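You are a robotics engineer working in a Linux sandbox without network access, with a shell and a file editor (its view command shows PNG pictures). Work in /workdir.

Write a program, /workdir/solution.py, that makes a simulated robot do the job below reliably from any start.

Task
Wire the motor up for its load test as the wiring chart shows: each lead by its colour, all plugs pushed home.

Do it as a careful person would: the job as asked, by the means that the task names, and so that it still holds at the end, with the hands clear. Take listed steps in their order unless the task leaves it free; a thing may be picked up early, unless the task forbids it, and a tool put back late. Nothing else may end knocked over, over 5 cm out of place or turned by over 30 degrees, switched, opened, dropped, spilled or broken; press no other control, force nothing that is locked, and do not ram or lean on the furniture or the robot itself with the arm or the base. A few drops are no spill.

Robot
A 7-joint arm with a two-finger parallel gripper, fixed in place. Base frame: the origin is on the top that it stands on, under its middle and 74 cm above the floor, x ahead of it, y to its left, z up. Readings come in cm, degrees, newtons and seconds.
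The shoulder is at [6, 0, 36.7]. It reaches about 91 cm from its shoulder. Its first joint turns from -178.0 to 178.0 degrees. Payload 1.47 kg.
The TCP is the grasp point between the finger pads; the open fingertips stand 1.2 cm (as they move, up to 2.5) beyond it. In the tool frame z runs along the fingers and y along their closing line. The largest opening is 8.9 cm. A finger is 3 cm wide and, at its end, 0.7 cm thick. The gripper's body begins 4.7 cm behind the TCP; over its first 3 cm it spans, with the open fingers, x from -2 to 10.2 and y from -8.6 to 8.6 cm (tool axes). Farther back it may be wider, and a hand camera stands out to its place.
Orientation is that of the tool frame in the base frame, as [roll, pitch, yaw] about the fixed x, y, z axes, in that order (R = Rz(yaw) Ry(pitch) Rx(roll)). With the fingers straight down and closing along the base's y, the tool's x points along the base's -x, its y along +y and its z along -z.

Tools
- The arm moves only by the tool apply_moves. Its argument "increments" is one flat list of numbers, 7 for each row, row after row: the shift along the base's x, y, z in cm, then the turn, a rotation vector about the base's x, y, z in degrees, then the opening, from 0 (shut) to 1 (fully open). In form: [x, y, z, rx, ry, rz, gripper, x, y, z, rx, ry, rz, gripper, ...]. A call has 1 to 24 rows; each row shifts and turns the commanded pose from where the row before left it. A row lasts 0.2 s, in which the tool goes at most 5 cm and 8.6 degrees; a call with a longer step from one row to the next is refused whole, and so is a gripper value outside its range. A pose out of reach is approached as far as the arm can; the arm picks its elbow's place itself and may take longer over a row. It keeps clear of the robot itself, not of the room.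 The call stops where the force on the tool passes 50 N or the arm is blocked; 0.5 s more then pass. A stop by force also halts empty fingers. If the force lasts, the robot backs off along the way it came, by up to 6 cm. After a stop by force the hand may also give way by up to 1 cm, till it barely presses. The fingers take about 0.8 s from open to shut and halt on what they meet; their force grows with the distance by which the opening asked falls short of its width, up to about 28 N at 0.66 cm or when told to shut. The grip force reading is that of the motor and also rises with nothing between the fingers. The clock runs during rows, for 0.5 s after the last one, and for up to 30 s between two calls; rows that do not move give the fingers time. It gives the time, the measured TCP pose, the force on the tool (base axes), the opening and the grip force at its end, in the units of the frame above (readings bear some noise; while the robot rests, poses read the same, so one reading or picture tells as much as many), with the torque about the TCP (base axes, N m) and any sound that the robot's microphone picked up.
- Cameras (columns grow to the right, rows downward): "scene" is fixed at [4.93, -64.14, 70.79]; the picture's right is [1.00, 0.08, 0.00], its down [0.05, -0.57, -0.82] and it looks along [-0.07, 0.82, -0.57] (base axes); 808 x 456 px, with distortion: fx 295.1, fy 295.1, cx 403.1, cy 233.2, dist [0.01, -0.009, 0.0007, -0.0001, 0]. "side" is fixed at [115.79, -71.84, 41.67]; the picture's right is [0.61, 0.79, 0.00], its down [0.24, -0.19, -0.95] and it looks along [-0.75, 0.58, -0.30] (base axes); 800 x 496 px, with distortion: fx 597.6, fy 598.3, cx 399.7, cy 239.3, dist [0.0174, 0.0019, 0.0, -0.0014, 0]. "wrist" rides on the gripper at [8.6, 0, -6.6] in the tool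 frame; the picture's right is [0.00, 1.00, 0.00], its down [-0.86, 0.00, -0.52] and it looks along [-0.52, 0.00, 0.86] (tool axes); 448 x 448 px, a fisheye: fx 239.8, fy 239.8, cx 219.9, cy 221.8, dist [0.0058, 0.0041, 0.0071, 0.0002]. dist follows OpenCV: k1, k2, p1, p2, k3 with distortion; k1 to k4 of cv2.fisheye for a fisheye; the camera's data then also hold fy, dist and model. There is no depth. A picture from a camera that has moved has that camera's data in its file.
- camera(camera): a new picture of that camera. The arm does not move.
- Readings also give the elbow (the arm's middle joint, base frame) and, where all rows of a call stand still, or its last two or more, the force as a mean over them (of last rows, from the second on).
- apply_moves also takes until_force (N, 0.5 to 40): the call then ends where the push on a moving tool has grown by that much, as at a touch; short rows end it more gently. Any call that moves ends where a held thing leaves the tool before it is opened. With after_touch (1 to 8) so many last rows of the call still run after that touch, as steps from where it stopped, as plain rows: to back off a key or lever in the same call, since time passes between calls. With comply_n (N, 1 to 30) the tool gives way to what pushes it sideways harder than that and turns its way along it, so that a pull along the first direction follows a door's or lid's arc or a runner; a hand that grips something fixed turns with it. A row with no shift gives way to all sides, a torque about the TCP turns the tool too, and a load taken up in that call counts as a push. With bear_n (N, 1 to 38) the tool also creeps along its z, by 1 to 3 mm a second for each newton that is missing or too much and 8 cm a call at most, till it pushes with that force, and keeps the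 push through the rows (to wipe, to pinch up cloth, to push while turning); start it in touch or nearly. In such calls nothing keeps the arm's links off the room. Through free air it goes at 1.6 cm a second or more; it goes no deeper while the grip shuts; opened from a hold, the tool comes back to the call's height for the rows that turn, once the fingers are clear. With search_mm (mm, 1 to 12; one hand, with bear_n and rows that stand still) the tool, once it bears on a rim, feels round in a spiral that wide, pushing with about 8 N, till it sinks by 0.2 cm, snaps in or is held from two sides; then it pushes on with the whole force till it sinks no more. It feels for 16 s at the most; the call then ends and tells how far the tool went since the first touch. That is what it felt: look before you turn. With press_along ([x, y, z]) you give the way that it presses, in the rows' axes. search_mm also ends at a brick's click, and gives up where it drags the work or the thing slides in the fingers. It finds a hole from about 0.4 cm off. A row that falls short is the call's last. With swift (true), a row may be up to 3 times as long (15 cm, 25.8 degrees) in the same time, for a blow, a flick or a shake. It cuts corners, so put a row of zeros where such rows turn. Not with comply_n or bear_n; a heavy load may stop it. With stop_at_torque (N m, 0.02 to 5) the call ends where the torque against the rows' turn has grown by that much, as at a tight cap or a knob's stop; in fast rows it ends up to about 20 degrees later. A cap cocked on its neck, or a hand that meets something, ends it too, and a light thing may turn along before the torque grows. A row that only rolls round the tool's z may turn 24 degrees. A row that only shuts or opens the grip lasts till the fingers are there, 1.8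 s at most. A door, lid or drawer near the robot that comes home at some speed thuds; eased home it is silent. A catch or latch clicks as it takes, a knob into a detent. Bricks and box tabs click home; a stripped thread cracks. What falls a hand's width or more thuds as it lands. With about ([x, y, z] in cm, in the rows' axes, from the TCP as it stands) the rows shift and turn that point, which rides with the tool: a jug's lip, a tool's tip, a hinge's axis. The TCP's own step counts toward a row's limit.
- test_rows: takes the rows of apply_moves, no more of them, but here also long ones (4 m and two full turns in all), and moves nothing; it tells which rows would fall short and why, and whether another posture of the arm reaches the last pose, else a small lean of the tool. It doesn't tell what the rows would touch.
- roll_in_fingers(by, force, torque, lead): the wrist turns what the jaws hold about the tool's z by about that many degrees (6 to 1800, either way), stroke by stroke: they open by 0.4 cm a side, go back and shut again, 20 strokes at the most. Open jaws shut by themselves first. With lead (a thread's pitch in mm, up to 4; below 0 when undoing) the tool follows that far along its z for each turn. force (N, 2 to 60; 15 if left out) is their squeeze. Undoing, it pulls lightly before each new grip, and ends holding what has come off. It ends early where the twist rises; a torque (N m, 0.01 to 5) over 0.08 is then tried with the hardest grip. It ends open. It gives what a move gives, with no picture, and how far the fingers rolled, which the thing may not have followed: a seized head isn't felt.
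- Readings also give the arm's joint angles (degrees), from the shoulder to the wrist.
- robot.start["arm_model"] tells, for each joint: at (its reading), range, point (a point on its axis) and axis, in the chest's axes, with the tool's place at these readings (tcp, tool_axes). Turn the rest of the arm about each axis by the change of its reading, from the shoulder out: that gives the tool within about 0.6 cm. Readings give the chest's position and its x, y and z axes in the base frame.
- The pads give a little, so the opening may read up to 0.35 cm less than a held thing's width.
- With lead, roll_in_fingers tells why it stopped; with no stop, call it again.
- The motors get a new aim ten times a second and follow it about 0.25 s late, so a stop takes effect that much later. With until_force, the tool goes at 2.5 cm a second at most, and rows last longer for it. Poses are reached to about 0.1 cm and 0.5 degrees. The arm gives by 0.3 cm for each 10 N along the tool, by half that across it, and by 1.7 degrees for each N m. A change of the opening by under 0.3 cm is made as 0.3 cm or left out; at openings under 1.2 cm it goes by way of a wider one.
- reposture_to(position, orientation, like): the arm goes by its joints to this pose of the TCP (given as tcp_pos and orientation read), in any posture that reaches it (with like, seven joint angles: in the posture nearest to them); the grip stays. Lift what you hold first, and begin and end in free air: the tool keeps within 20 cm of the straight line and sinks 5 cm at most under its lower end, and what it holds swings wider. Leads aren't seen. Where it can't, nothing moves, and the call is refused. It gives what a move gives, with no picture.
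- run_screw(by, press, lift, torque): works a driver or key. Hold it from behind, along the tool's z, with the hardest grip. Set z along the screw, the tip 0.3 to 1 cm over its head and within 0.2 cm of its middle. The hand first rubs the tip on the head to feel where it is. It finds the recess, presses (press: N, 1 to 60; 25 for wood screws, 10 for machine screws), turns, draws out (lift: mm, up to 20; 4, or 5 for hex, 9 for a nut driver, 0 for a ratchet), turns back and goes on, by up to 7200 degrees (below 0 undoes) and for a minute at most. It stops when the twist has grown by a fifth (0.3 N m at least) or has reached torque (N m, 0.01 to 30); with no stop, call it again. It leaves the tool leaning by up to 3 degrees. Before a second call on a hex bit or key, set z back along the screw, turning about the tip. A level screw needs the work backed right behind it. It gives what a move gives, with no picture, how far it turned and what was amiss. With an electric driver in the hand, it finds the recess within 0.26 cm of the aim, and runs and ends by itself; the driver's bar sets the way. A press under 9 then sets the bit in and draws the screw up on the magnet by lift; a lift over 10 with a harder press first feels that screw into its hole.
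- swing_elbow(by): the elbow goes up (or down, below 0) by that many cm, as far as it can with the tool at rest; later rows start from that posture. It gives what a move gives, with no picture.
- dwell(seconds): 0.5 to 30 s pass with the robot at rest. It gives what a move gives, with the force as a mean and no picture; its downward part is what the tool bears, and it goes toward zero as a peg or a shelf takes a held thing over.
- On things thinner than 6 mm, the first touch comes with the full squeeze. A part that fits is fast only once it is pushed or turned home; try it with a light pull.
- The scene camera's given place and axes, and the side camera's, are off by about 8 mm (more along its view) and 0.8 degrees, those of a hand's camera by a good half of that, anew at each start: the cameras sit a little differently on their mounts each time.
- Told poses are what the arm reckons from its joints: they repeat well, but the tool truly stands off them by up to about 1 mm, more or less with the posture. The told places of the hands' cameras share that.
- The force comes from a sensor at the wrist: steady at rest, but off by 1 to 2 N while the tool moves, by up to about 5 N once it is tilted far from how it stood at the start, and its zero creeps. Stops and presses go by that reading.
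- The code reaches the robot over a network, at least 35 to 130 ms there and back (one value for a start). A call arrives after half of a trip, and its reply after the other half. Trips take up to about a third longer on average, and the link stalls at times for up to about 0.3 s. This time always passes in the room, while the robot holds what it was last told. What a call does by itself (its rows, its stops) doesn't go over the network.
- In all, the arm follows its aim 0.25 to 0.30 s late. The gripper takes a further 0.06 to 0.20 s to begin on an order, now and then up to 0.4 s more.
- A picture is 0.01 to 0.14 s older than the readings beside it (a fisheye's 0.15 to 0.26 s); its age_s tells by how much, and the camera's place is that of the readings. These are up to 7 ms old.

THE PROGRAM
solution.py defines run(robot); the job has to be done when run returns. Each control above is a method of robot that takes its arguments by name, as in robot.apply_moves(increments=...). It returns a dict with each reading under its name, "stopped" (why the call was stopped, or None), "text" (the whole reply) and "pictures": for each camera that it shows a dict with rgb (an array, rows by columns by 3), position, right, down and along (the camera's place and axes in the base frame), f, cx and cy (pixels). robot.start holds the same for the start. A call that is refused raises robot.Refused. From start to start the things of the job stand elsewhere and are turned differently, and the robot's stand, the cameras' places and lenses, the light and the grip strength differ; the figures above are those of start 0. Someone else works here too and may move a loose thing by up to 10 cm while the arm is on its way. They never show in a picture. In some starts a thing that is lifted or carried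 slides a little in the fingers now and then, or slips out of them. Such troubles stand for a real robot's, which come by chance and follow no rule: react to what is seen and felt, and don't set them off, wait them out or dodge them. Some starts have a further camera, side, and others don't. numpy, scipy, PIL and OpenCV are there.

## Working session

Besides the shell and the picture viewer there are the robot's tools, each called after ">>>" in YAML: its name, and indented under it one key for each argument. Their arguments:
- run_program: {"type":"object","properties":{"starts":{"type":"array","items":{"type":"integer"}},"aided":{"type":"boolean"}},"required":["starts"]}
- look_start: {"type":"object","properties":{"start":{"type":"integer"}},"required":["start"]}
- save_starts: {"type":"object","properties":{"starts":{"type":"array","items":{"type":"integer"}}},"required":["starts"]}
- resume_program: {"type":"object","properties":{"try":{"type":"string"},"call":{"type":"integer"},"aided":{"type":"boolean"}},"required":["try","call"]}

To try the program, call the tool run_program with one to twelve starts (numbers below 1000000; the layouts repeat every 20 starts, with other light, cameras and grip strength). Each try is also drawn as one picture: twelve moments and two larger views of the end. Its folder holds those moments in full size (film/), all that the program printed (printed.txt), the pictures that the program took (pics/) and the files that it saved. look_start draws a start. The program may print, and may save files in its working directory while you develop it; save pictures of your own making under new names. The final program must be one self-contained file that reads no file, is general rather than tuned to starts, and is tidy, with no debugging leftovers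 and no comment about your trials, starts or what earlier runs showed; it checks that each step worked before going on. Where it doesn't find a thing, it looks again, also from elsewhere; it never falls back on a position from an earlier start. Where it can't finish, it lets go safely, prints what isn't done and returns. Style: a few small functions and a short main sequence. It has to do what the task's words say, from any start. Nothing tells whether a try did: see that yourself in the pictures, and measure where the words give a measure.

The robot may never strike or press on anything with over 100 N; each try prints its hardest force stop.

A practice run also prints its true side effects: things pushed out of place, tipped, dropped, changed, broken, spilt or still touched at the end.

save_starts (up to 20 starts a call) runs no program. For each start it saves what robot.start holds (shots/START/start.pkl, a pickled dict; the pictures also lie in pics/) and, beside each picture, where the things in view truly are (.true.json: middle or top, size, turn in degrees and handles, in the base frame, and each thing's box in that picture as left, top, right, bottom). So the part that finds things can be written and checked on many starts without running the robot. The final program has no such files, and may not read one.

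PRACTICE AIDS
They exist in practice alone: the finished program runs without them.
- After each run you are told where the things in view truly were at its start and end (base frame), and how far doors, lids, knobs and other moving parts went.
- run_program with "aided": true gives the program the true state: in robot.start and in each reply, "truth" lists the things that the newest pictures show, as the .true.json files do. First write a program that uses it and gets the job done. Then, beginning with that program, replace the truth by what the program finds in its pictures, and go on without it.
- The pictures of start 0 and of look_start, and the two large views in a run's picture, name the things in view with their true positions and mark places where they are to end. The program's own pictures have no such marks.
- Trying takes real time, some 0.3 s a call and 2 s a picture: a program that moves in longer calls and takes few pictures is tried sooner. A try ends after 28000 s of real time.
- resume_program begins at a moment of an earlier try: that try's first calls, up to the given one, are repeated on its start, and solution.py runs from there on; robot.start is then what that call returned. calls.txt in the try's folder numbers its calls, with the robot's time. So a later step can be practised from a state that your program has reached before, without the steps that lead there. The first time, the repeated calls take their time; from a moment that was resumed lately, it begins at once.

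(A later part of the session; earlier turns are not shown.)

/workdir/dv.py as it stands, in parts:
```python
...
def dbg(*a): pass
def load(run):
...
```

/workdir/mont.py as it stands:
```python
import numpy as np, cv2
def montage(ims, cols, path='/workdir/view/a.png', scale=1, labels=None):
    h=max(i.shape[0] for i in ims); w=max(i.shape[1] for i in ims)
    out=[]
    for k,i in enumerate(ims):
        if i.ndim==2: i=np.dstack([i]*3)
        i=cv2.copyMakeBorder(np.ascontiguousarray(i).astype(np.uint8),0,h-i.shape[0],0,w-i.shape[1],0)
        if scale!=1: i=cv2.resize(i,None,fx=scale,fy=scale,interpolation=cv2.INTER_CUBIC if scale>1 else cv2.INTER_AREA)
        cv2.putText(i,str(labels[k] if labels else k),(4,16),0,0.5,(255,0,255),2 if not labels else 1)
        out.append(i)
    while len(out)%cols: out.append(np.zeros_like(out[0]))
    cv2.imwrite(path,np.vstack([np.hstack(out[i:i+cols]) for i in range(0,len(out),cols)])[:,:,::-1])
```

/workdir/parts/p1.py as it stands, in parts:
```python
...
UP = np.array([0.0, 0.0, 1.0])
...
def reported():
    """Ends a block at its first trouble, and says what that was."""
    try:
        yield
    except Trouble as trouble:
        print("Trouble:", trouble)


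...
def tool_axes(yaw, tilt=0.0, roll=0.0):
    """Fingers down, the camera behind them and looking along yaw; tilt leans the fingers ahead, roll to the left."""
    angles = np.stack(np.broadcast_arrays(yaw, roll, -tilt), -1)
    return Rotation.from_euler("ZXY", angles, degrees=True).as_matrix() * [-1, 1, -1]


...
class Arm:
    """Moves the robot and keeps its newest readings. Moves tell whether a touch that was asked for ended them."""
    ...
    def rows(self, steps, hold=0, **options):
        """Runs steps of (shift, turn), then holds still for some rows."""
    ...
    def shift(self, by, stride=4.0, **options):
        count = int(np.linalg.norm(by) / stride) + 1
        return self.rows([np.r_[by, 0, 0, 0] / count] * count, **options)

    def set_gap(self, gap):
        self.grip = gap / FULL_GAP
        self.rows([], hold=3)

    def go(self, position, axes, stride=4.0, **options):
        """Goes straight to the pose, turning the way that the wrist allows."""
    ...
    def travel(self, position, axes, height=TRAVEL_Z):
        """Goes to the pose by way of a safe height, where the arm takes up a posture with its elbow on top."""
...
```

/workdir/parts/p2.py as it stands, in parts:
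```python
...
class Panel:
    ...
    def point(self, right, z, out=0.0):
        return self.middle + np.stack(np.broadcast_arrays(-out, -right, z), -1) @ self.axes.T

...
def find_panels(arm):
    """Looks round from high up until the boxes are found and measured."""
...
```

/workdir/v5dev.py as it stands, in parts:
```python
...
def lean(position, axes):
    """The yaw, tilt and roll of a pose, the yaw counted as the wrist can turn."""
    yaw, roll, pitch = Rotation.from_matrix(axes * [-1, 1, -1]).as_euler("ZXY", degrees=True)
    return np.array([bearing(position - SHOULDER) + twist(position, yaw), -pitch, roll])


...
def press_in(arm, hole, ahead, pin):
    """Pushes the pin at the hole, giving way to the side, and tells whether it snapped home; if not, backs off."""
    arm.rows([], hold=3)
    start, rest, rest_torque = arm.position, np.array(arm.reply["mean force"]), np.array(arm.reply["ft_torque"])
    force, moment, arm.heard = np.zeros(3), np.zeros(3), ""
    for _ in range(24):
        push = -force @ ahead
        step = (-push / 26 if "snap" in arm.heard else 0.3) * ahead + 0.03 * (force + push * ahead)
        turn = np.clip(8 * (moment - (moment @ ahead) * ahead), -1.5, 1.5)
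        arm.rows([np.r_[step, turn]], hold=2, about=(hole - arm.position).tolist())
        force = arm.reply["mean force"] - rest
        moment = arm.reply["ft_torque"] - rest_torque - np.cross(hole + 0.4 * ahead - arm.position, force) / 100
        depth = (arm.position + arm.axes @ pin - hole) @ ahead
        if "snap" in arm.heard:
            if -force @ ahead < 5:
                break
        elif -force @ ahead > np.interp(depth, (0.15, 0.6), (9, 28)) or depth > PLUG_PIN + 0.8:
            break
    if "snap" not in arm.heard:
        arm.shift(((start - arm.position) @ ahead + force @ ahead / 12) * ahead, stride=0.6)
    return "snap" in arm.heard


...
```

View /workdir/runs/024_start26/film.png

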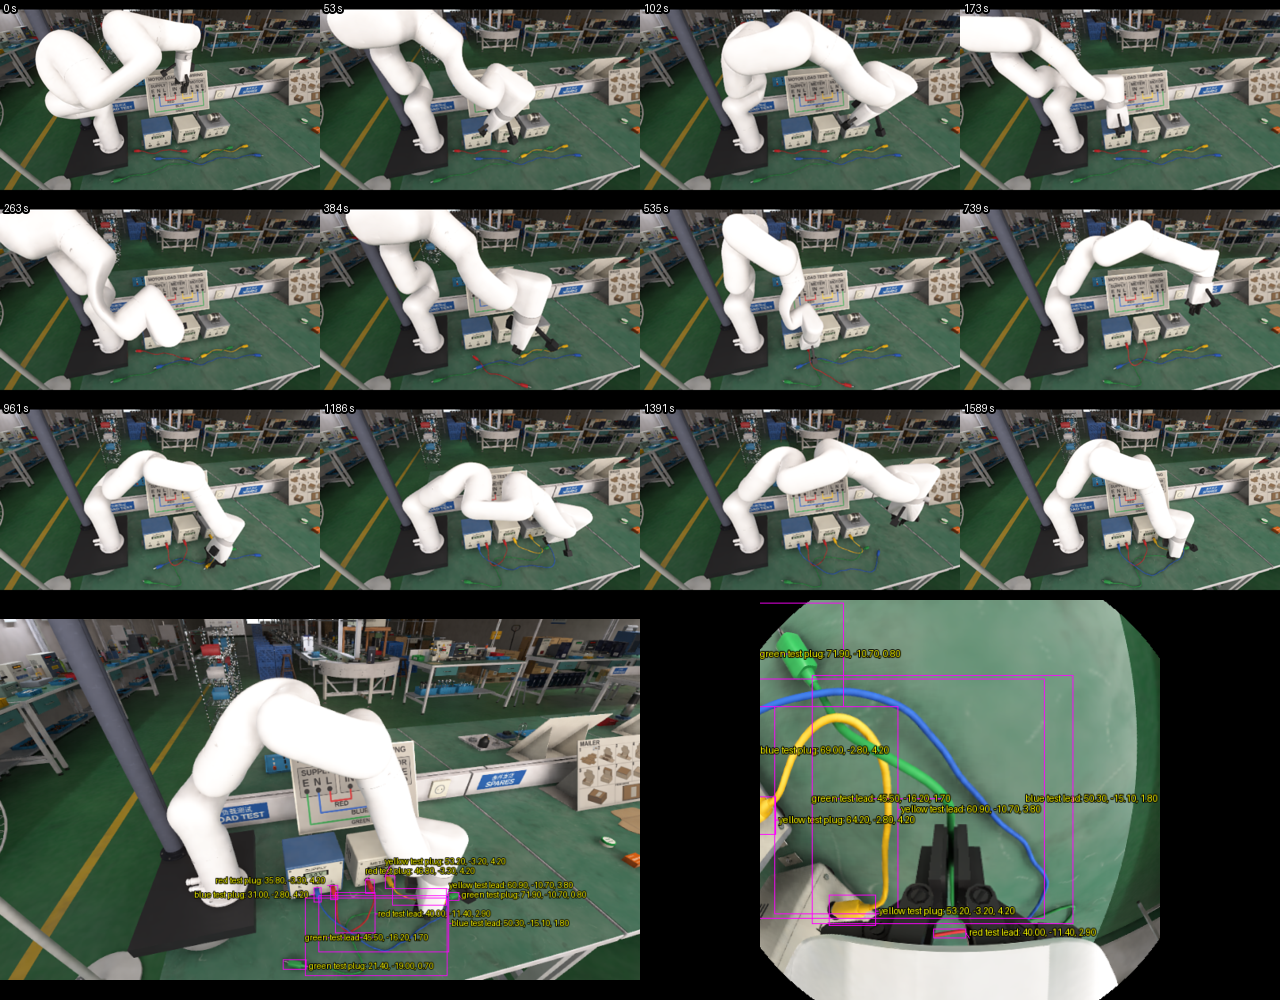

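```bash
cd /workdir; grep END runs/023_start*/dbg.txt; python - <<'E'
import pickle,glob,numpy as np
for d in sorted(glob.glob('runs/023_start*')):
    LOG,KEEP=pickle.load(open(d+'/log.pkl','rb'))
    print(d[9:],np.round(KEEP['mount'][:3],2),np.round(np.degrees(KEEP['mount'][3:]),2),{k:np.round(v,2).tolist() for k,v in KEEP['panels'].items()})
LOG,KEEP=pickle.load(open('runs/023_start26/log.pkl','rb'))
for s in KEEP['steps'][::2]: print(s[0],{k[0][:2]+k[1]:round(v,2) for k,v in s[1].items()})
E
sed -n '228,232p;310,314p;794,797p' runs/023_start26/calls.txt | cut -c1-200; sed -n '228,232p;310,314p;794,797p' runs/024_start26/calls.txt | cut -c1-200
```

```text
runs/023_start20/dbg.txt:[862] END 8 short 0.24
runs/023_start21/dbg.txt:[526] END 8 short 0.21
runs/023_start22/dbg.txt:[1198] END 8 short 0.21
runs/023_start23/dbg.txt:[783] END 8 short 0.21
runs/023_start26/dbg.txt:[1254] END 8 short 0.1
runs/023_start28/dbg.txt:[691] END 8 short 0.24
runs/023_start30/dbg.txt:[579] END 8 short 0.2
runs/023_start31/dbg.txt:[1070] END 8 short 0.08
runs/023_start36/dbg.txt:[710] END 8 short 0.19
runs/023_start37/dbg.txt:[752] END 8 short 0.19
runs/023_start38/dbg.txt:[619] END 8 short 0.16
runs/023_start39/dbg.txt:[843] END 8 short 0.24
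start20 [-0.35 -0.28 -0.14] [-0.45  0.37 -0.48] {'supply': [30.97, -6.89, 90.11], 'meter': [49.97, -6.84, 90.08], 'motor': [69.01, -6.77, 90.05]}
start21 [-0.25 -0.43  0.51] [-0.46 -0.18  0.31] {'supply': [31.09, -7.08, 89.97], 'meter': [50.09, -7.06, 89.97], 'motor': [69.11, -7.04, 89.94]}
start22 [0.   0.05 0.1 ] [-0.1   0.23  0.04] {'supply': [30.99, -12.71, 44.96], 'meter': [44.43, -26.15, 44.97], 'motor': [57.86, -39.59, 44.95]}
start23 [ 0.23 -0.22 -0.54] [-0.39 -0.06 -0.3 ] {'supply': [31.15, -12.7, 44.96], 'meter': [44.57, -26.14, 44.95], 'motor': [57.99, -39.59, 44.91]}
start26 [ 0.22  0.17 -0.43] [ 0.04  0.49 -0.46] {'supply': [30.92, -1.86, 89.77], 'meter': [49.94, -1.96, 89.85], 'motor': [68.81, -1.99, 90.05]}
start28 [ 0.05 -0.2  -0.04] [-0.31 -0.14 -0.2 ] {'supply': [31.0, -6.98, 90.01], 'meter': [50.0, -6.98, 90.01], 'motor': [69.01, -6.96, 89.96]}
start30 [ 0.08 -0.41 -0.55] [-0.12  0.07 -0.06] {'supply': [30.9, -12.08, 89.99], 'meter': [49.91, -12.07, 89.95], 'motor': [68.92, -12.1, 89.79]}
start31 [ 0.17 -0.46  1.58] [-0.11  0.37 -0.19] {'supply': [31.0, -7.06, 90.08], 'meter': [49.99, -7.02, 90.04], 'motor': [68.98, -6.99, 90.04]}
start36 [-0.53  0.78  0.88] [-0.37 -0.04  0.16] {'supply': [31.06, -12.08, 90.04], 'meter': [50.05, -12.07, 89.93], 'motor': [69.06, -12.05, 89.92]}
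start37 [ 0.13 -0.1  -0.6 ] [ 0.15 -0.17  0.01] {'supply': [30.94, -7.09, 89.98], 'meter': [49.94, -7.11, 89.95], 'motor': [68.96, -7.1, 89.97]}
start38 [-0.37  0.19  0.55] [-0.57 -0.14 -0.01] {'supply': [30.87, -7.03, 89.91], 'meter': [49.85, -7.06, 89.89], 'motor': [68.87, -7.05, 89.86]}
start39 [ 0.27 -0.33  0.01] [ 0.06 -0.43  0.21] {'supply': [30.91, -2.03, 89.97], 'meter': [49.92, -2.02, 89.99], 'motor': [68.93, -2.01, 89.88]}
60 {}
100 {}
145 {}
243 {'suL': np.float64(-0.09)}
326 {'meIN': np.float64(-0.01), 'suL': np.float64(-0.11)}
372 {'meIN': np.float64(0.02), 'suL': np.float64(-0.11)}
469 {'meIN': np.float64(-0.0), 'suL': np.float64(-0.13), 'meOUT': np.float64(0.05), 'moL': np.float64(0.01)}
534 {'suN': np.float64(-0.05), 'meIN': np.float64(0.04), 'suL': np.float64(-0.13), 'meOUT': np.float64(0.09), 'moL': np.float64(0.02)}
737 {'suN': np.float64(-0.03), 'meIN': np.float64(0.03), 'suL': np.float64(-0.13), 'meOUT': np.float64(0.08), 'moL': np.float64(0.02)}
808 {'moN': np.float64(0.07), 'suN': np.float64(-0.04), 'meIN': np.float64(0.01), 'suL': np.float64(-0.12), 'meOUT': np.float64(0.06), 'moL': np.float64(0.04)}
850 {'moN': np.float64(0.04), 'suN': np.float64(-0.02), 'meIN': np.float64(-0.01), 'suL': np.float64(-0.11), 'meOUT': np.float64(0.05), 'moL': np.float64(0.01)}
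892 {'moN': np.float64(0.03), 'suN': np.float64(-0.01), 'meIN': np.float64(-0.05), 'suL': np.float64(-0.11), 'meOUT': np.float64(0.01), 'moL': np.float64(0.0)}
934 {'moN': np.float64(0.03), 'suN': np.float64(-0.02), 'meIN': np.float64(0.01), 'suL': np.float64(-0.11), 'meOUT': np.float64(0.06), 'moL': np.float64(0.0)}
976 {'moN': np.float64(0.05), 'suN': np.float64(-0.04), 'meIN': np.float64(0.01), 'suL': np.float64(-0.12), 'meOUT': np.float64(0.06), 'moL': np.float64(0.02)}
1018 {'moN': np.float64(0.05), 'suN': np.float64(-0.03), 'meIN': np.float64(-0.0), 'suL': np.float64(-0.12), 'meOUT': np.float64(0.04), 'moL': np.float64(0.02)}
1141 {'moN': np.float64(0.07), 'suN': np.float64(-0.02), 'meIN': np.float64(0.02), 'suL': np.float64(-0.12), 'meOUT': np.float64(0.08), 'moL': np.float64(0.01)}
1254 {'moN': np.float64(0.04), 'suN': np.float64(-0.04), 'moE': np.float64(0.06), 'suE': np.float64(0.01), 'meIN': np.float64(0.06), 'suL': np.float64(-0.12), 'meOUT': np.float64(0.1), 'moL': np.float64(-0.01)}
228 550.2 s apply_moves
229 551.4 s apply_moves
230 552.5 s apply_moves
231 554.5 s apply_moves
232 555.3 s apply_moves
310 706.3 s apply_moves
311 707.5 s apply_moves
312 708.7 s apply_moves
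313 709.8 s apply_moves
314 711.6 s apply_moves
794 1569.6 s apply_moves
795 1571.8 s apply_moves
796 1573.3 s apply_moves
797 1574.9 s apply_moves
228 549.9 s apply_moves
229 551.0 s apply_moves
230 552.2 s apply_moves
231 553.6 s apply_moves
232 554.3 s apply_moves
310 705.3 s apply_moves
311 706.5 s apply_moves
312 707.7 s apply_moves
313 708.8 s apply_moves
314 710.6 s apply_moves
794 1569.2 s apply_moves
795 1571.3 s apply_moves
796 1572.9 s apply_moves
797 1574.5 s apply_moves
```

```bash
cd /workdir; cat dv.py; cat > t19.py <<'E'
from dv import *
LOG,KEEP,panels,pics=load('023_start26')
ims=[];lab=[]
for n in (126,151,793,1024,176,378,540,743):
    p=[p for p in pics if p.n<=n][-1]; r=LOG[p.n-1][3]
    im=cv2.resize(np.clip(p.rgb*(140/np.median(p.rgb.max(2))).clip(1,3),0,255).astype(np.uint8)[200:400,120:320],None,fx=1.5,fy=1.5)
    for y in range(0,300,30): im[y,::4]=(255,0,255)
    ims.append(im); lab.append(f'{p.n} g{LOG[p.n-2][3]["finger_gap"]}')
montage(ims,4,labels=lab)
E
python t19.py
```

```text
import pickle,time,glob,os
for f in ('p1','p2','p3','p4'):
    if os.path.exists(f'/workdir/parts/{f}.py'): exec(compile(open(f'/workdir/parts/{f}.py').read(),f,'exec'))
from mont import *
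_Bench=Bench
class Bench(_Bench):
    def __init__(s,panels,pics,plugged):
        _Bench.__init__(s,panels,pics,plugged); s.shares=next(from_above(panels,pics,plugged,(0.5,)))[1]
def dbg(*a): pass
def load(run):
    LOG,KEEP=pickle.load(open(f'/workdir/runs/{run}/log.pkl','rb'))
    panels={n:Panel(n,*v) for n,v in KEEP['panels'].items()} if 'panels' in KEEP else None
    pics=[]
    for n,name,k,r in LOG:
        if name=='camera' and 'wrist' in r['pictures']:
            p=Picture(r['pictures']['wrist'],KEEP.get('mount',np.zeros(6))); p.n=n; p.truth=r.get('truth'); p.last=last; pics.append(p)
        elif 'tcp_pos' in r: last=r
    return LOG,KEEP,panels,pics
RGB={'red':(255,40,40),'yellow':(240,210,0),'blue':(50,110,255),'green':(0,200,0)}
def draw_bench(b,row,k=0.7):
    im=np.tensordot(b.shares,np.array(list(RGB.values())),1).clip(0,255).astype(np.uint8)
    im=np.ascontiguousarray(cv2.copyMakeBorder(im,30,4,0,0,0,value=(60,60,60)))
    def px(p):
        l=(np.asarray(p)-row.middle)@row.axes
        return np.stack([(-l[...,1]+56)/CELL,(-l[...,0]-0.6)/CELL+30],-1).astype(np.int32)
    cv2.polylines(im,[px([[14,23,0],[14,-13.5,0],[-14,-13.5,0]])],False,(128,128,128))
    for r in (24,70): cv2.polylines(im,[px(SHOULDER+r*heading(np.arange(-120,30,3)))],False,(80,80,80))
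    for c in RGB:
        for f,y in b.plugs[c]:
            cv2.arrowedLine(im,tuple(px(f-3.2*heading(y)).tolist()),tuple(px(f+1.6*heading(y)).tolist()),(255,255,255),1,tipLength=.2)
    return im,px
```

View /workdir/view/a.png

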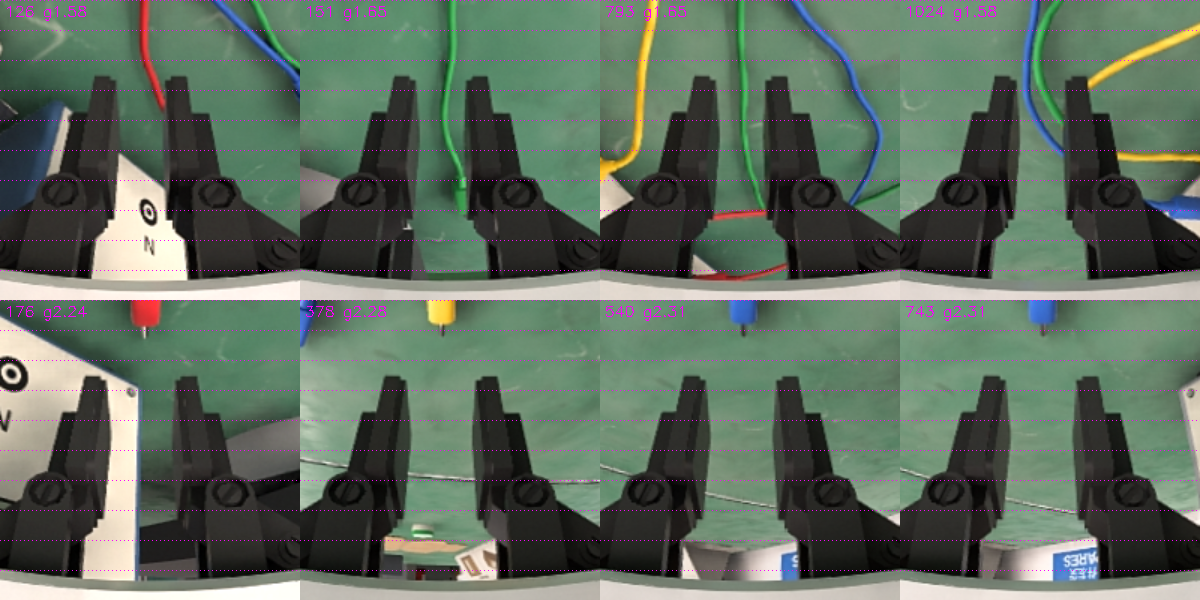

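```bash
cd /workdir; cat parts/p1.py parts/p2.py > solution.py; cat >> solution.py <<'E'
def run(robot):
    arm = Arm(robot)
    panels = find_panels(arm)
    row = panels['meter']
    arm.set_gap(0)
    for right, out, yaw in ((-20, 24, 70), (0, 24, 70), (7, 24, 70), (7, 24, -70), (22, 23, -50)):
        axes = tool_axes(row.yaw + yaw)
        with reported():
            arm.travel(row.point(right, 4, out), axes)
            arm.rows([], hold=3); f0 = arm.reply['mean force'][2]
            hit = arm.go(row.point(right, 1.3, out), axes, stride=0.15, until_force=3)
            arm.rows([], hold=3); f = arm.reply['mean force'][2] - f0
            print(np.round(arm.position, 2), hit, round(f, 1), 'touch z', round(arm.position[2] + 0.03 * f, 2))
            arm.shift(UP * 5)
E
```

```text
(no output)
```

>>> run_program:
  starts: [26,20,31,22]

```text
start 26: the program ran to its end; ended at 287 s after 86 calls; force stops 0; side effects: none; picture: runs/025_start26/film.png
truly, at the start (base frame, cm): red test lead middle [31.9, -4.4, 0.3]; red test plug middle [17.4, -1.1, 0.7], turned -178.0 degrees; red test plug middle [46.4, -7.6, 0.7], turned 127.0 degrees; yellow test lead middle [69.1, -11.8, 0.4]; yellow test plug middle [54.5, -12.7, 0.7], turned 11.0 degrees; yellow test plug middle [83.9, -12.0, 0.7], turned 136.0 degrees; blue test lead middle [57.4, -14.8, 0.3]; blue test plug middle [28.9, -8.6, 0.7], turned -144.0 degrees; blue test plug middle [86.4, -18.9, 0.7], turned 161.0 degrees; green test lead middle [40.6, -13.4, 0.3]; green test plug middle [6.7, -15.6, 0.7], turned -161.0 degrees; green test plug middle [74.3, -10.9, 0.7], turned 3.0 degrees
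truly, at the end (base frame, cm): red test lead middle [31.9, -4.4, 0.3]; red test plug middle [17.4, -1.1, 0.7], turned -178.0 degrees; red test plug middle [46.4, -7.6, 0.7], turned 127.0 degrees; yellow test lead middle [69.1, -11.8, 0.4]; yellow test plug middle [54.5, -12.7, 0.7], turned 11.0 degrees; yellow test plug middle [83.9, -12.0, 0.7], turned 136.0 degrees; blue test lead middle [57.4, -14.8, 0.3]; blue test plug middle [28.9, -8.6, 0.7], turned -144.0 degrees; blue test plug middle [86.4, -18.9, 0.7], turned 161.0 degrees; green test lead middle [40.6, -13.4, 0.3]; green test plug middle [6.7, -15.6, 0.7], turned -161.0 degrees; green test plug middle [74.3, -10.9, 0.7], turned 3.0 degrees
[ 30.04 -25.9    2.1 ] True 0.1 touch z 2.1
[ 49.95 -25.97   1.96] True 0.4 touch z 1.97
[ 56.92 -25.97   1.91] True 0.2 touch z 1.92
[ 56.98 -25.91   1.89] True 0.2 touch z 1.9
[ 71.88 -24.93   1.78] True 0.3 touch z 1.79

start 20: the program ran to its end; ended at 289 s after 93 calls; force stops 0; side effects: none; picture: runs/025_start20/film.png
truly, at the start (base frame, cm): red test lead middle [33.2, -12.0, 0.3]; red test plug middle [18.9, -7.8, 0.7], turned 175.0 degrees; red test plug middle [47.5, -16.2, 0.7], turned 125.0 degrees; yellow test lead middle [70.2, -17.7, 0.6]; yellow test plug middle [58.9, -25.6, 0.7], turned 51.0 degrees; yellow test plug middle [84.6, -14.8, 0.7], turned 157.0 degrees; blue test lead middle [55.0, -15.1, 0.3]; blue test plug middle [26.2, -9.1, 0.7], turned 139.0 degrees; blue test plug middle [83.6, -20.8, 0.7], turned -159.0 degrees; green test lead middle [42.8, -20.8, 0.3]; green test plug middle [9.4, -26.7, 0.7], turned -155.0 degrees; green test plug middle [76.2, -14.8, 0.7], turned 14.0 degrees
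truly, at the end (base frame, cm): red test lead middle [33.2, -12.0, 0.3]; red test plug middle [18.9, -7.8, 0.7], turned 175.0 degrees; red test plug middle [47.5, -16.2, 0.7], turned 125.0 degrees; yellow test lead middle [70.2, -17.7, 0.6]; yellow test plug middle [58.9, -25.6, 0.7], turned 51.0 degrees; yellow test plug middle [84.6, -14.8, 0.7], turned 157.0 degrees; blue test lead middle [55.0, -15.1, 0.3]; blue test plug middle [26.2, -9.1, 0.7], turned 139.0 degrees; blue test plug middle [83.6, -20.8, 0.7], turned -159.0 degrees; green test lead middle [42.8, -20.8, 0.3]; green test plug middle [9.4, -26.7, 0.7], turned -155.0 degrees; green test plug middle [76.2, -14.8, 0.7], turned 14.0 degrees
[ 30.03 -30.88   2.51] True 0.5 touch z 2.53
[ 50.04 -30.88   2.55] True 0.2 touch z 2.56
[ 57.03 -30.8    2.56] True 0.2 touch z 2.57
[ 57.06 -30.93   2.57] True 0.4 touch z 2.58
[ 71.58 -29.63   3.66] False 0.0 touch z 3.66

start 31: the program ran to its end; ended at 282 s after 88 calls; force stops 0; side effects: none; picture: runs/025_start31/film.png
truly, at the start (base frame, cm): red test lead middle [32.4, -19.0, 0.4]; red test plug middle [17.6, -20.8, 0.7], turned 162.0 degrees; red test plug middle [47.3, -17.2, 0.7], turned 8.0 degrees; yellow test lead middle [72.8, -10.1, 0.3]; yellow test plug middle [57.9, -11.8, 0.7], turned -141.0 degrees; yellow test plug middle [87.2, -7.1, 0.7], turned -156.0 degrees; blue test lead middle [57.9, -15.8, 0.3]; blue test plug middle [29.2, -10.8, 0.7], turned -126.0 degrees; blue test plug middle [86.6, -21.8, 0.7], turned 41.0 degrees; green test lead middle [41.3, -17.6, 0.4]; green test plug middle [7.6, -19.8, 0.7], turned -152.0 degrees; green test plug middle [74.8, -15.9, 0.7], turned 5.0 degrees
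truly, at the end (base frame, cm): red test lead middle [32.4, -19.0, 0.4]; red test plug middle [17.6, -20.8, 0.7], turned 162.0 degrees; red test plug middle [47.3, -17.2, 0.7], turned 8.0 degrees; yellow test lead middle [72.8, -10.1, 0.3]; yellow test plug middle [57.9, -11.8, 0.7], turned -141.0 degrees; yellow test plug middle [87.2, -7.1, 0.7], turned -156.0 degrees; blue test lead middle [57.9, -15.8, 0.3]; blue test plug middle [29.2, -10.8, 0.7], turned -126.0 degrees; blue test plug middle [86.6, -21.8, 0.7], turned 41.0 degrees; green test lead middle [41.3, -17.6, 0.4]; green test plug middle [7.6, -19.8, 0.7], turned -152.0 degrees; green test plug middle [74.8, -15.9, 0.7], turned 5.0 degrees
[ 30.04 -31.04   2.44] True 0.2 touch z 2.45
[ 50.01 -31.05   2.45] True 0.4 touch z 2.46
[ 56.99 -31.03   2.46] True 0.6 touch z 2.48
[ 57.05 -31.05   2.46] True 0.4 touch z 2.47
[ 71.52 -29.83   3.68] False -0.1 touch z 3.68

start 22: the program ran to its end; ended at 292 s after 86 calls; force stops 0; side effects: none; picture: runs/025_start22/film.png
truly, at the start (base frame, cm): red test lead middle [28.2, -10.9, 0.3]; red test plug middle [20.5, 1.8, 0.7], turned 118.0 degrees; red test plug middle [36.3, -23.4, 0.7], turned 88.0 degrees; yellow test lead middle [41.8, -39.9, 0.5]; yellow test plug middle [30.3, -30.5, 0.7], turned -36.0 degrees; yellow test plug middle [52.8, -50.0, 0.7], turned -160.0 degrees; blue test lead middle [42.3, -31.7, 0.3]; blue test plug middle [22.3, -10.2, 0.7], turned 140.0 degrees; blue test plug middle [62.3, -53.2, 0.7], turned 118.0 degrees; green test lead middle [38.5, -37.1, 0.3]; green test plug middle [17.1, -10.8, 0.7], turned 163.0 degrees; green test plug middle [60.0, -63.3, 0.7], turned 156.0 degrees
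truly, at the end (base frame, cm): red test lead middle [28.2, -10.9, 0.3]; red test plug middle [20.5, 1.8, 0.7], turned 118.0 degrees; red test plug middle [36.3, -23.4, 0.7], turned 88.0 degrees; yellow test lead middle [41.8, -39.9, 0.5]; yellow test plug middle [30.3, -30.5, 0.7], turned -36.0 degrees; yellow test plug middle [52.8, -50.0, 0.7], turned -160.0 degrees; blue test lead middle [42.3, -31.7, 0.3]; blue test plug middle [22.3, -10.2, 0.7], turned 140.0 degrees; blue test plug middle [62.3, -53.2, 0.7], turned 118.0 degrees; green test lead middle [38.5, -37.1, 0.3]; green test plug middle [17.1, -10.8, 0.7], turned 163.0 degrees; green test plug middle [60.0, -63.3, 0.7], turned 156.0 degrees
[ 13.32 -28.97   2.43] True 0.4 touch z 2.44
[ 27.39 -43.07   2.44] True 0.2 touch z 2.45
[ 32.34 -48.03   2.41] True 0.3 touch z 2.42
[ 32.3  -47.97   2.39] True 0.1 touch z 2.39
[ 43.71 -58.06   2.4 ] True 0.3 touch z 2.41
```

```bash
cd /workdir; python - <<'E'
import pickle,glob,numpy as np
for d in sorted(glob.glob('runs/023_start*')):
    LOG,KEEP=pickle.load(open(d+'/log.pkl','rb'))
    r=LOG[0][3]
    print(d[9:],r['chest position'],r['chest axes'])
print({k:v for k,v in r.items() if k not in('pictures',)})
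E
python - <<'E'
import pickle
s=pickle.load(open('/workdir/shots/6/start.pkl','rb'))
print(s.keys()); print(s['arm_model'])
E
```

```text
start20 [-0.02, -0.0, 36.69] [[1.0, 0.0, 0.0], [0.0, 1.0, 0.0], [0.0, 0.0, 1.0]]
start21 [-0.01, -0.01, 36.7] [[1.0, 0.0, 0.0], [0.0, 1.0, 0.0], [0.0, 0.0, 1.0]]
start22 [0.01, 0.0, 36.72] [[1.0, 0.0, 0.0], [0.0, 1.0, 0.0], [0.0, 0.0, 1.0]]
start23 [-0.0, 0.0, 36.69] [[1.0, 0.0, 0.0], [0.0, 1.0, 0.0], [0.0, 0.0, 1.0]]
start26 [-0.0, -0.01, 36.68] [[1.0, 0.0, 0.0], [0.0, 1.0, 0.0], [0.0, 0.0, 1.0]]
start28 [-0.0, -0.01, 36.7] [[1.0, 0.0, 0.0], [0.0, 1.0, 0.0], [0.0, 0.0, 1.0]]
start30 [0.01, -0.02, 36.69] [[1.0, 0.0, 0.0], [0.0, 1.0, 0.0], [0.0, 0.0, 1.0]]
start31 [-0.0, 0.01, 36.7] [[1.0, 0.0, 0.0], [0.0, 1.0, 0.0], [0.0, 0.0, 1.0]]
start36 [-0.01, 0.01, 36.7] [[1.0, 0.0, 0.0], [0.0, 1.0, 0.0], [0.0, 0.0, 1.0]]
start37 [-0.01, -0.01, 36.71] [[1.0, 0.0, 0.0], [0.0, 1.0, 0.0], [0.0, 0.0, 1.0]]
start38 [0.0, 0.03, 36.69] [[1.0, 0.0, 0.0], [0.0, 1.0, 0.0], [0.0, 0.0, 1.0]]
start39 [0.03, 0.02, 36.71] [[1.0, 0.0, 0.0], [0.0, 1.0, 0.0], [0.0, 0.0, 1.0]]
{'stopped': None, 'text': "time_s: 3.1\ntcp_pos: [43.33, -2.62, 47.02]\norientation: [-180.0, 0.1, 180.0]\ncontact_force: [0.1, 0.0, -0.1]\nft_torque: [-0.01, 0.03, 0.0]\nfinger_gap: 8.88\nfinger_force: 0.1\njoint angles: [77.1, -44.4, -51.4, 110.6, -33.7, 99.0, -150.8]\nelbow: [5.91, -18.6, 59.91]\njoints allow a turn about the tool's z of: [360.0, -60.0]\nchest position: [0.03, 0.02, 36.71]\nchest axes: [[1.0, 0.0, 0.0], [0.0, 1.0, 0.0], [0.0, 0.0, 1.0]]", 'time_s': 3.1, 'tcp_pos': [43.33, -2.62, 47.02], 'orientation': [-180.0, 0.1, 180.0], 'contact_force': [0.1, 0.0, -0.1], 'ft_torque': [-0.01, 0.03, 0.0], 'finger_gap': 8.88, 'finger_force': 0.1, 'joint angles': [77.1, -44.4, -51.4, 110.6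, -33.7, 99.0, -150.8], 'elbow': [5.91, -18.6, 59.91], "joints allow a turn about the tool's z of": [360.0, -60.0], 'chest position': [0.03, 0.02, 36.71], 'chest axes': [[1.0, 0.0, 0.0], [0.0, 1.0, 0.0], [0.0, 0.0, 1.0]]}
dict_keys(['stopped', 'text', 'time_s', 'tcp_pos', 'orientation', 'contact_force', 'ft_torque', 'finger_gap', 'finger_force', 'joint angles', 'elbow', 'chest position', 'chest axes', 'pictures', 'arm_model'])
{'at': [-59.42, -2.66, 0.3, 112.31, 0.05, 70.36, 120.84], 'range': [[-175.0, 175.0], [-116.0, 118.0], [-175.0, 175.0], [-3.0, 181.0], [-175.0, 175.0], [-95.0, 178.0], [-175.0, 175.0]], 'point': [[6.0, 0.0, 0.0], [6.0, 0.0, 0.0], [5.31, 1.17, 29.27], [8.0, -3.33, 29.52], [25.89, -33.25, 25.3], [25.89, -33.25, 25.3], [29.79, -39.77, 15.6]], 'axis': [[0.0, 0.0, 1.0], [0.8609, 0.5087, 0.0], [-0.0236, 0.0399, 0.9989], [0.8583, 0.5132, -0.0002], [0.4832, -0.8084, -0.3362], [0.8584, 0.5129, 0.0006], [0.0004, 0.0004, -1.0]], 'slides': [False, False, False, False, False, False, False], 'tcp': [29.8, -39.77, 0.62], 'tool_axes': [[-1.0, -0.0004, -0.0004], [-0.0004, 1.0, 0.0004], [0.0004, 0.0004, -1.0]]}
```

```bash
cd /workdir; python - <<'E'
import pickle,glob,re,numpy as np,collections
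from dv import *
ref=[];ok=[]
for d in sorted(glob.glob('runs/023_start*')):
    LOG,KEEP=pickle.load(open(d+'/log.pkl','rb'))
    for l in open(d+'/dbg.txt'):
        m=re.match(r'\[(\d+)\] NOTE refused reposture_to (\[.*\]) (.*)',l)
        if m:
            n=int(m[1]); p=np.array(eval(m[2]))
            prev=[x for x in LOG[:n] if 'tcp_pos' in x[3]][-1][3]
            nx=LOG[n][3]
            if np.linalg.norm(np.array(nx['tcp_pos'])-p)>1: nx=LOG[n+1][3]
            ax=Rotation.from_euler('xyz',nx['orientation'],degrees=True).as_matrix()
            fl=p-FLANGE*ax[:,2]-SHOULDER
            ref.append((d[14:],n,np.hypot(p[0]-6,p[1]).round(1),np.hypot(*fl[:2]).round(1),lean(p,ax).round().astype(int).tolist(),np.round(prev['joint angles']).astype(int).tolist(),np.round(nx['joint angles']).astype(int).tolist(),m[3][:20]))
    for n,name,k,r in LOG:
        if name=='reposture_to':
            p=np.array(k['position']);ax=Rotation.from_euler('xyz',k['orientation'],degrees=True).as_matrix()
            fl=p-FLANGE*ax[:,2]-SHOULDER
            ok.append((np.hypot(*fl[:2]),p[2],*r['joint angles']))
print(len(ref),len(ok))
print(collections.Counter(r[0] for r in ref))
for r in ref[::max(len(ref)//35,1)]: print(*r)
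ok=np.array(ok)
for lo in range(18,34,2):
    print(lo,[((ok[:,0]>=lo)&(ok[:,0]<lo+2)&m).sum() for m in (ok[:,1]>25,ok[:,1]<25)],sum(lo<=r[3]<lo+2 for r in ref))
E
```

```text
55 1270
Counter({'22': 12, '23': 10, '36': 9, '30': 6, '39': 6, '28': 3, '26': 2, '31': 2, '37': 2, '20': 1, '21': 1, '38': 1})
20 45 68.0 72.6 [107, 20, 0] [-25, 44, 8, 63, 4, 76, 70] [-23, 74, 14, 20, 3, 98, 55] it found no way ther
21 40 68.1 72.7 [107, 20, 0] [-25, 45, 9, 62, 3, 77, 70] [-23, 73, 15, 22, 2, 97, 56] it found no way ther
22 40 68.7 72.9 [67, 23, 0] [-55, 41, 5, 68, 7, 72, 82] [-56, 79, 19, 19, 2, 93, 63] it found no way ther
22 70 25.0 26.0 [45, -10, 0] [-20, -16, -48, 144, 29, 66, -37] [-87, -68, 54, 158, 40, 77, 68] it found no way ther
22 87 25.0 25.9 [45, -10, 0] [-40, -42, -32, 165, 20, 68, -27] [-22, -41, -5, 161, -14, 64, 116] it found no way ther
22 99 24.2 24.0 [113, 0, 0] [-30, 43, -14, 66, -1, 73, 95] [-23, -48, -17, 164, -14, 64, 39] it found no way ther
22 112 25.0 26.1 [45, -10, 0] [-22, -29, -26, 152, -15, 56, 35] [-32, -40, 4, 161, -8, 62, 110] it found no way ther
22 132 25.0 26.0 [45, -10, 0] [-36, -34, -40, 157, 18, 68, -32] [-94, -75, 57, 157, 45, 84, 61] it found no way ther
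22 202 25.0 26.1 [45, -10, 0] [-36, -25, -38, 152, 25, 68, -37] [-91, -72, 56, 157, 43, 81, 64] it found no way ther
22 214 21.8 21.7 [122, 0, 0] [-30, 43, -14, 66, -1, 73, 96] [-21, -55, -18, 167, -16, 68, 33] it found no way ther
22 227 25.0 26.0 [45, -10, 0] [-45, -24, -6, 150, -3, 54, 28] [-51, -44, 23, 161, 6, 62, 98] it found no way ther
22 645 25.0 26.0 [45, -10, 0] [-36, -26, -10, 153, 19, 54, 79] [-45, -42, 17, 161, 2, 62, 102] it found no way ther
22 905 25.0 25.9 [45, -10, 0] [-42, -36, -10, 161, 23, 60, 73] [-46, -43, 19, 161, 3, 62, 101] it found no way ther
22 1068 25.0 26.0 [45, -10, 0] [-48, -43, 7, 161, 16, 69, 86] [-50, -43, 21, 161, 5, 62, 99] it found no way ther
23 40 67.9 72.7 [69, 24, 0] [-58, 39, 9, 72, 4, 70, 84] [-56, 81, 16, 22, 5, 90, 60] it found no way ther
23 147 22.6 22.5 [134, 0, 0] [-30, 43, -14, 66, 0, 73, 95] [-22, -55, -24, 165, -21, 68, 18] it found no way ther
23 160 25.1 26.2 [45, -10, 0] [-43, -24, -6, 150, -3, 54, 10] [-53, -44, 25, 160, 8, 62, 96] it found no way ther
23 172 23.0 22.9 [142, 0, 0] [-30, 43, -14, 65, -1, 73, 96] [-23, -59, -36, 164, -32, 73, 6] it found no way ther
23 185 25.1 26.2 [45, -10, 0] [3, -48, -54, 150, -40, 68, 20] [-12, -41, -15, 160, -21, 66, 122] it found no way ther
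23 222 28.6 29.1 [45, -10, 0] [-42, -41, 14, 161, 0, 62, 104] [-42, -42, 14, 161, 0, 62, 104] it found no way ther
23 253 25.1 26.1 [45, -10, 0] [52, 42, -133, 159, 70, 89, -67] [72, 97, -121, 154, 56, 102, 49] it found no way ther
23 343 25.1 26.1 [45, -10, 0] [-39, -26, -6, 152, 18, 55, 79] [-42, -42, 14, 161, 0, 62, 103] it found no way ther
23 614 25.1 26.1 [45, -10, 0] [-45, -37, -3, 160, 21, 59, 76] [-48, -43, 20, 161, 4, 62, 99] it found no way ther
23 723 25.1 26.2 [45, -10, 0] [-46, -42, -1, 162, 18, 69, 81] [-54, -44, 26, 160, 9, 63, 96] it found no way ther
26 40 68.3 72.6 [108, 21, 0] [-20, 44, 8, 64, 5, 75, 74] [-20, 73, 16, 22, 3, 96, 59] it found no way ther
26 147 21.6 21.6 [177, 0, 0] [7, 37, -13, 76, -2, 67, 87] [-13, -61, -30, 166, -26, 73, -17] it found no way ther
28 40 68.4 72.5 [105, 19, 0] [-24, 46, 8, 60, 4, 78, 70] [-22, 72, 11, 19, 5, 99, 57] it found no way ther
28 346 32.5 32.5 [192, 0, 0] [-22, -47, 2, 165, -9, 58, 74] [-2, -34, -44, 149, -27, 59, -39] it found no way ther
28 604 23.9 25.7 [184, 17, 0] [-20, -47, 1, 166, -11, 58, 76] [-17, -55, -42, 158, -45, 86, -35] it found no way ther
30 45 69.2 72.7 [100, 16, 0] [-27, 50, 6, 52, 4, 81, 66] [-27, 70, 12, 22, 3, 98, 58] it found no way ther
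30 75 26.7 24.3 [90, -10, 0] [-51, 11, 0, 117, 25, 87, -59] [-78, -60, 44, 163, 35, 64, 27] it found no way ther
30 120 26.7 24.1 [90, -10, 0] [-43, 1, -18, 129, 19, 88, -68] [-82, -62, 47, 162, 39, 66, 23] it found no way ther
30 163 26.7 24.2 [90, -10, 0] [-68, -18, 31, 142, 24, 67, 39] [-74, -57, 41, 163, 30, 61, 30] it found no way ther
30 455 26.7 24.3 [90, -10, 0] [-69, -25, 26, 147, 24, 71, 32] [-75, -57, 42, 163, 32, 62, 29] it found no way ther
30 523 26.7 24.2 [90, -10, 0] [-62, -30, 13, 152, 19, 73, 29] [-74, -57, 42, 163, 32, 61, 30] it found no way ther
31 40 69.5 72.6 [99, 17, 0] [-25, 48, 10, 56, 2, 79, 74] [-23, 70, 14, 22, 2, 97, 64] it found no way ther
31 319 25.3 23.7 [90, -10, 0] [-41, -38, -6, 160, -4, 58, -44] [-21, -46, 1, 165, -10, 58, 75] it found no way ther
36 45 69.2 72.7 [100, 16, 0] [-28, 52, 6, 50, 4, 83, 65] [-28, 69, 12, 24, 2, 96, 57] it found no way ther
36 75 26.8 24.4 [90, -10, 0] [-63, 7, 9, 122, 22, 87, -62] [-78, -60, 46, 163, 35, 64, 27] it found no way ther
36 95 26.8 24.3 [90, -10, 0] [-38, -8, -37, 136, 7, 90, -75] [-83, -64, 49, 162, 40, 67, 22] it found no way ther
36 107 23.1 23.0 [176, 0, 0] [-6, 40, -9, 71, -5, 68, 80] [-22, -56, -29, 164, -25, 69, -26] it found no way ther
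36 120 26.8 24.3 [90, -10, 0] [29, -42, -67, 139, -42, 67, 19] [3, -51, -33, 162, -38, 66, 87] it found no way ther
36 281 26.8 24.3 [90, -10, 0] [-36, -26, -3, 151, -1, 54, -7] [-25, -44, -8, 164, -17, 56, 69] it found no way ther
36 337 26.8 24.3 [90, -10, 0] [-34, -15, -1, 142, 14, 64, 47] [-25, -44, -7, 164, -17, 56, 69] it found no way ther
36 515 26.8 24.4 [90, -10, 0] [-74, -26, 31, 147, 27, 72, 30] [-74, -56, 41, 163, 30, 61, 30] it found no way ther
36 654 26.8 24.3 [90, -10, 0] [-79, -32, 29, 151, 26, 77, 22] [-74, -56, 41, 163, 30, 61, 30] it found no way ther
37 45 68.2 72.6 [106, 19, 0] [-25, 45, 10, 61, 3, 77, 71] [-23, 71, 14, 23, 3, 97, 57] it found no way ther
37 132 22.8 22.8 [199, 0, 0] [0, 38, -10, 74, -4, 67, 84] [-21, -55, -28, 164, -24, 69, -48] it found no way ther
38 45 68.1 72.6 [106, 20, 0] [-26, 45, 9, 61, 3, 78, 70] [-24, 72, 14, 21, 3, 98, 56] it found no way ther
39 40 67.6 72.7 [113, 21, 0] [-24, 43, 15, 65, 0, 75, 74] [-20, 73, 19, 25, 0, 95, 55] it found no way ther
39 112 23.6 23.6 [120, 0, 0] [5, 37, -11, 76, -4, 67, 88] [-23, -55, -32, 163, -27, 70, 28] it found no way ther
39 181 22.8 22.7 [160, 0, 0] [7, 37, -14, 76, -2, 67, 87] [-17, -58, -32, 164, -28, 71, -5] it found no way ther
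39 729 22.9 23.0 [234, 0, 0] [-14, -45, 7, 164, -6, 59, 84] [8, -64, -41, 163, -37, 78, -57] it found no way ther
39 754 21.6 21.6 [204, 0, 0] [7, 38, -13, 75, -2, 67, 87] [-8, -60, -27, 166, -24, 72, -39] it found no way ther
39 779 23.8 23.8 [216, 0, 0] [7, 37, -13, 75, -2, 68, 87] [-4, -50, -23, 164, -19, 65, -47] it found no way ther
18 [np.int64(0), np.int64(0)] 0
20 [np.int64(0), np.int64(0)] 3
22 [np.int64(34), np.int64(106)] 9
24 [np.int64(18), np.int64(65)] 16
26 [np.int64(14), np.int64(48)] 13
28 [np.int64(9), np.int64(0)] 1
30 [np.int64(15), np.int64(0)] 0
32 [np.int64(19), np.int64(0)] 1
```

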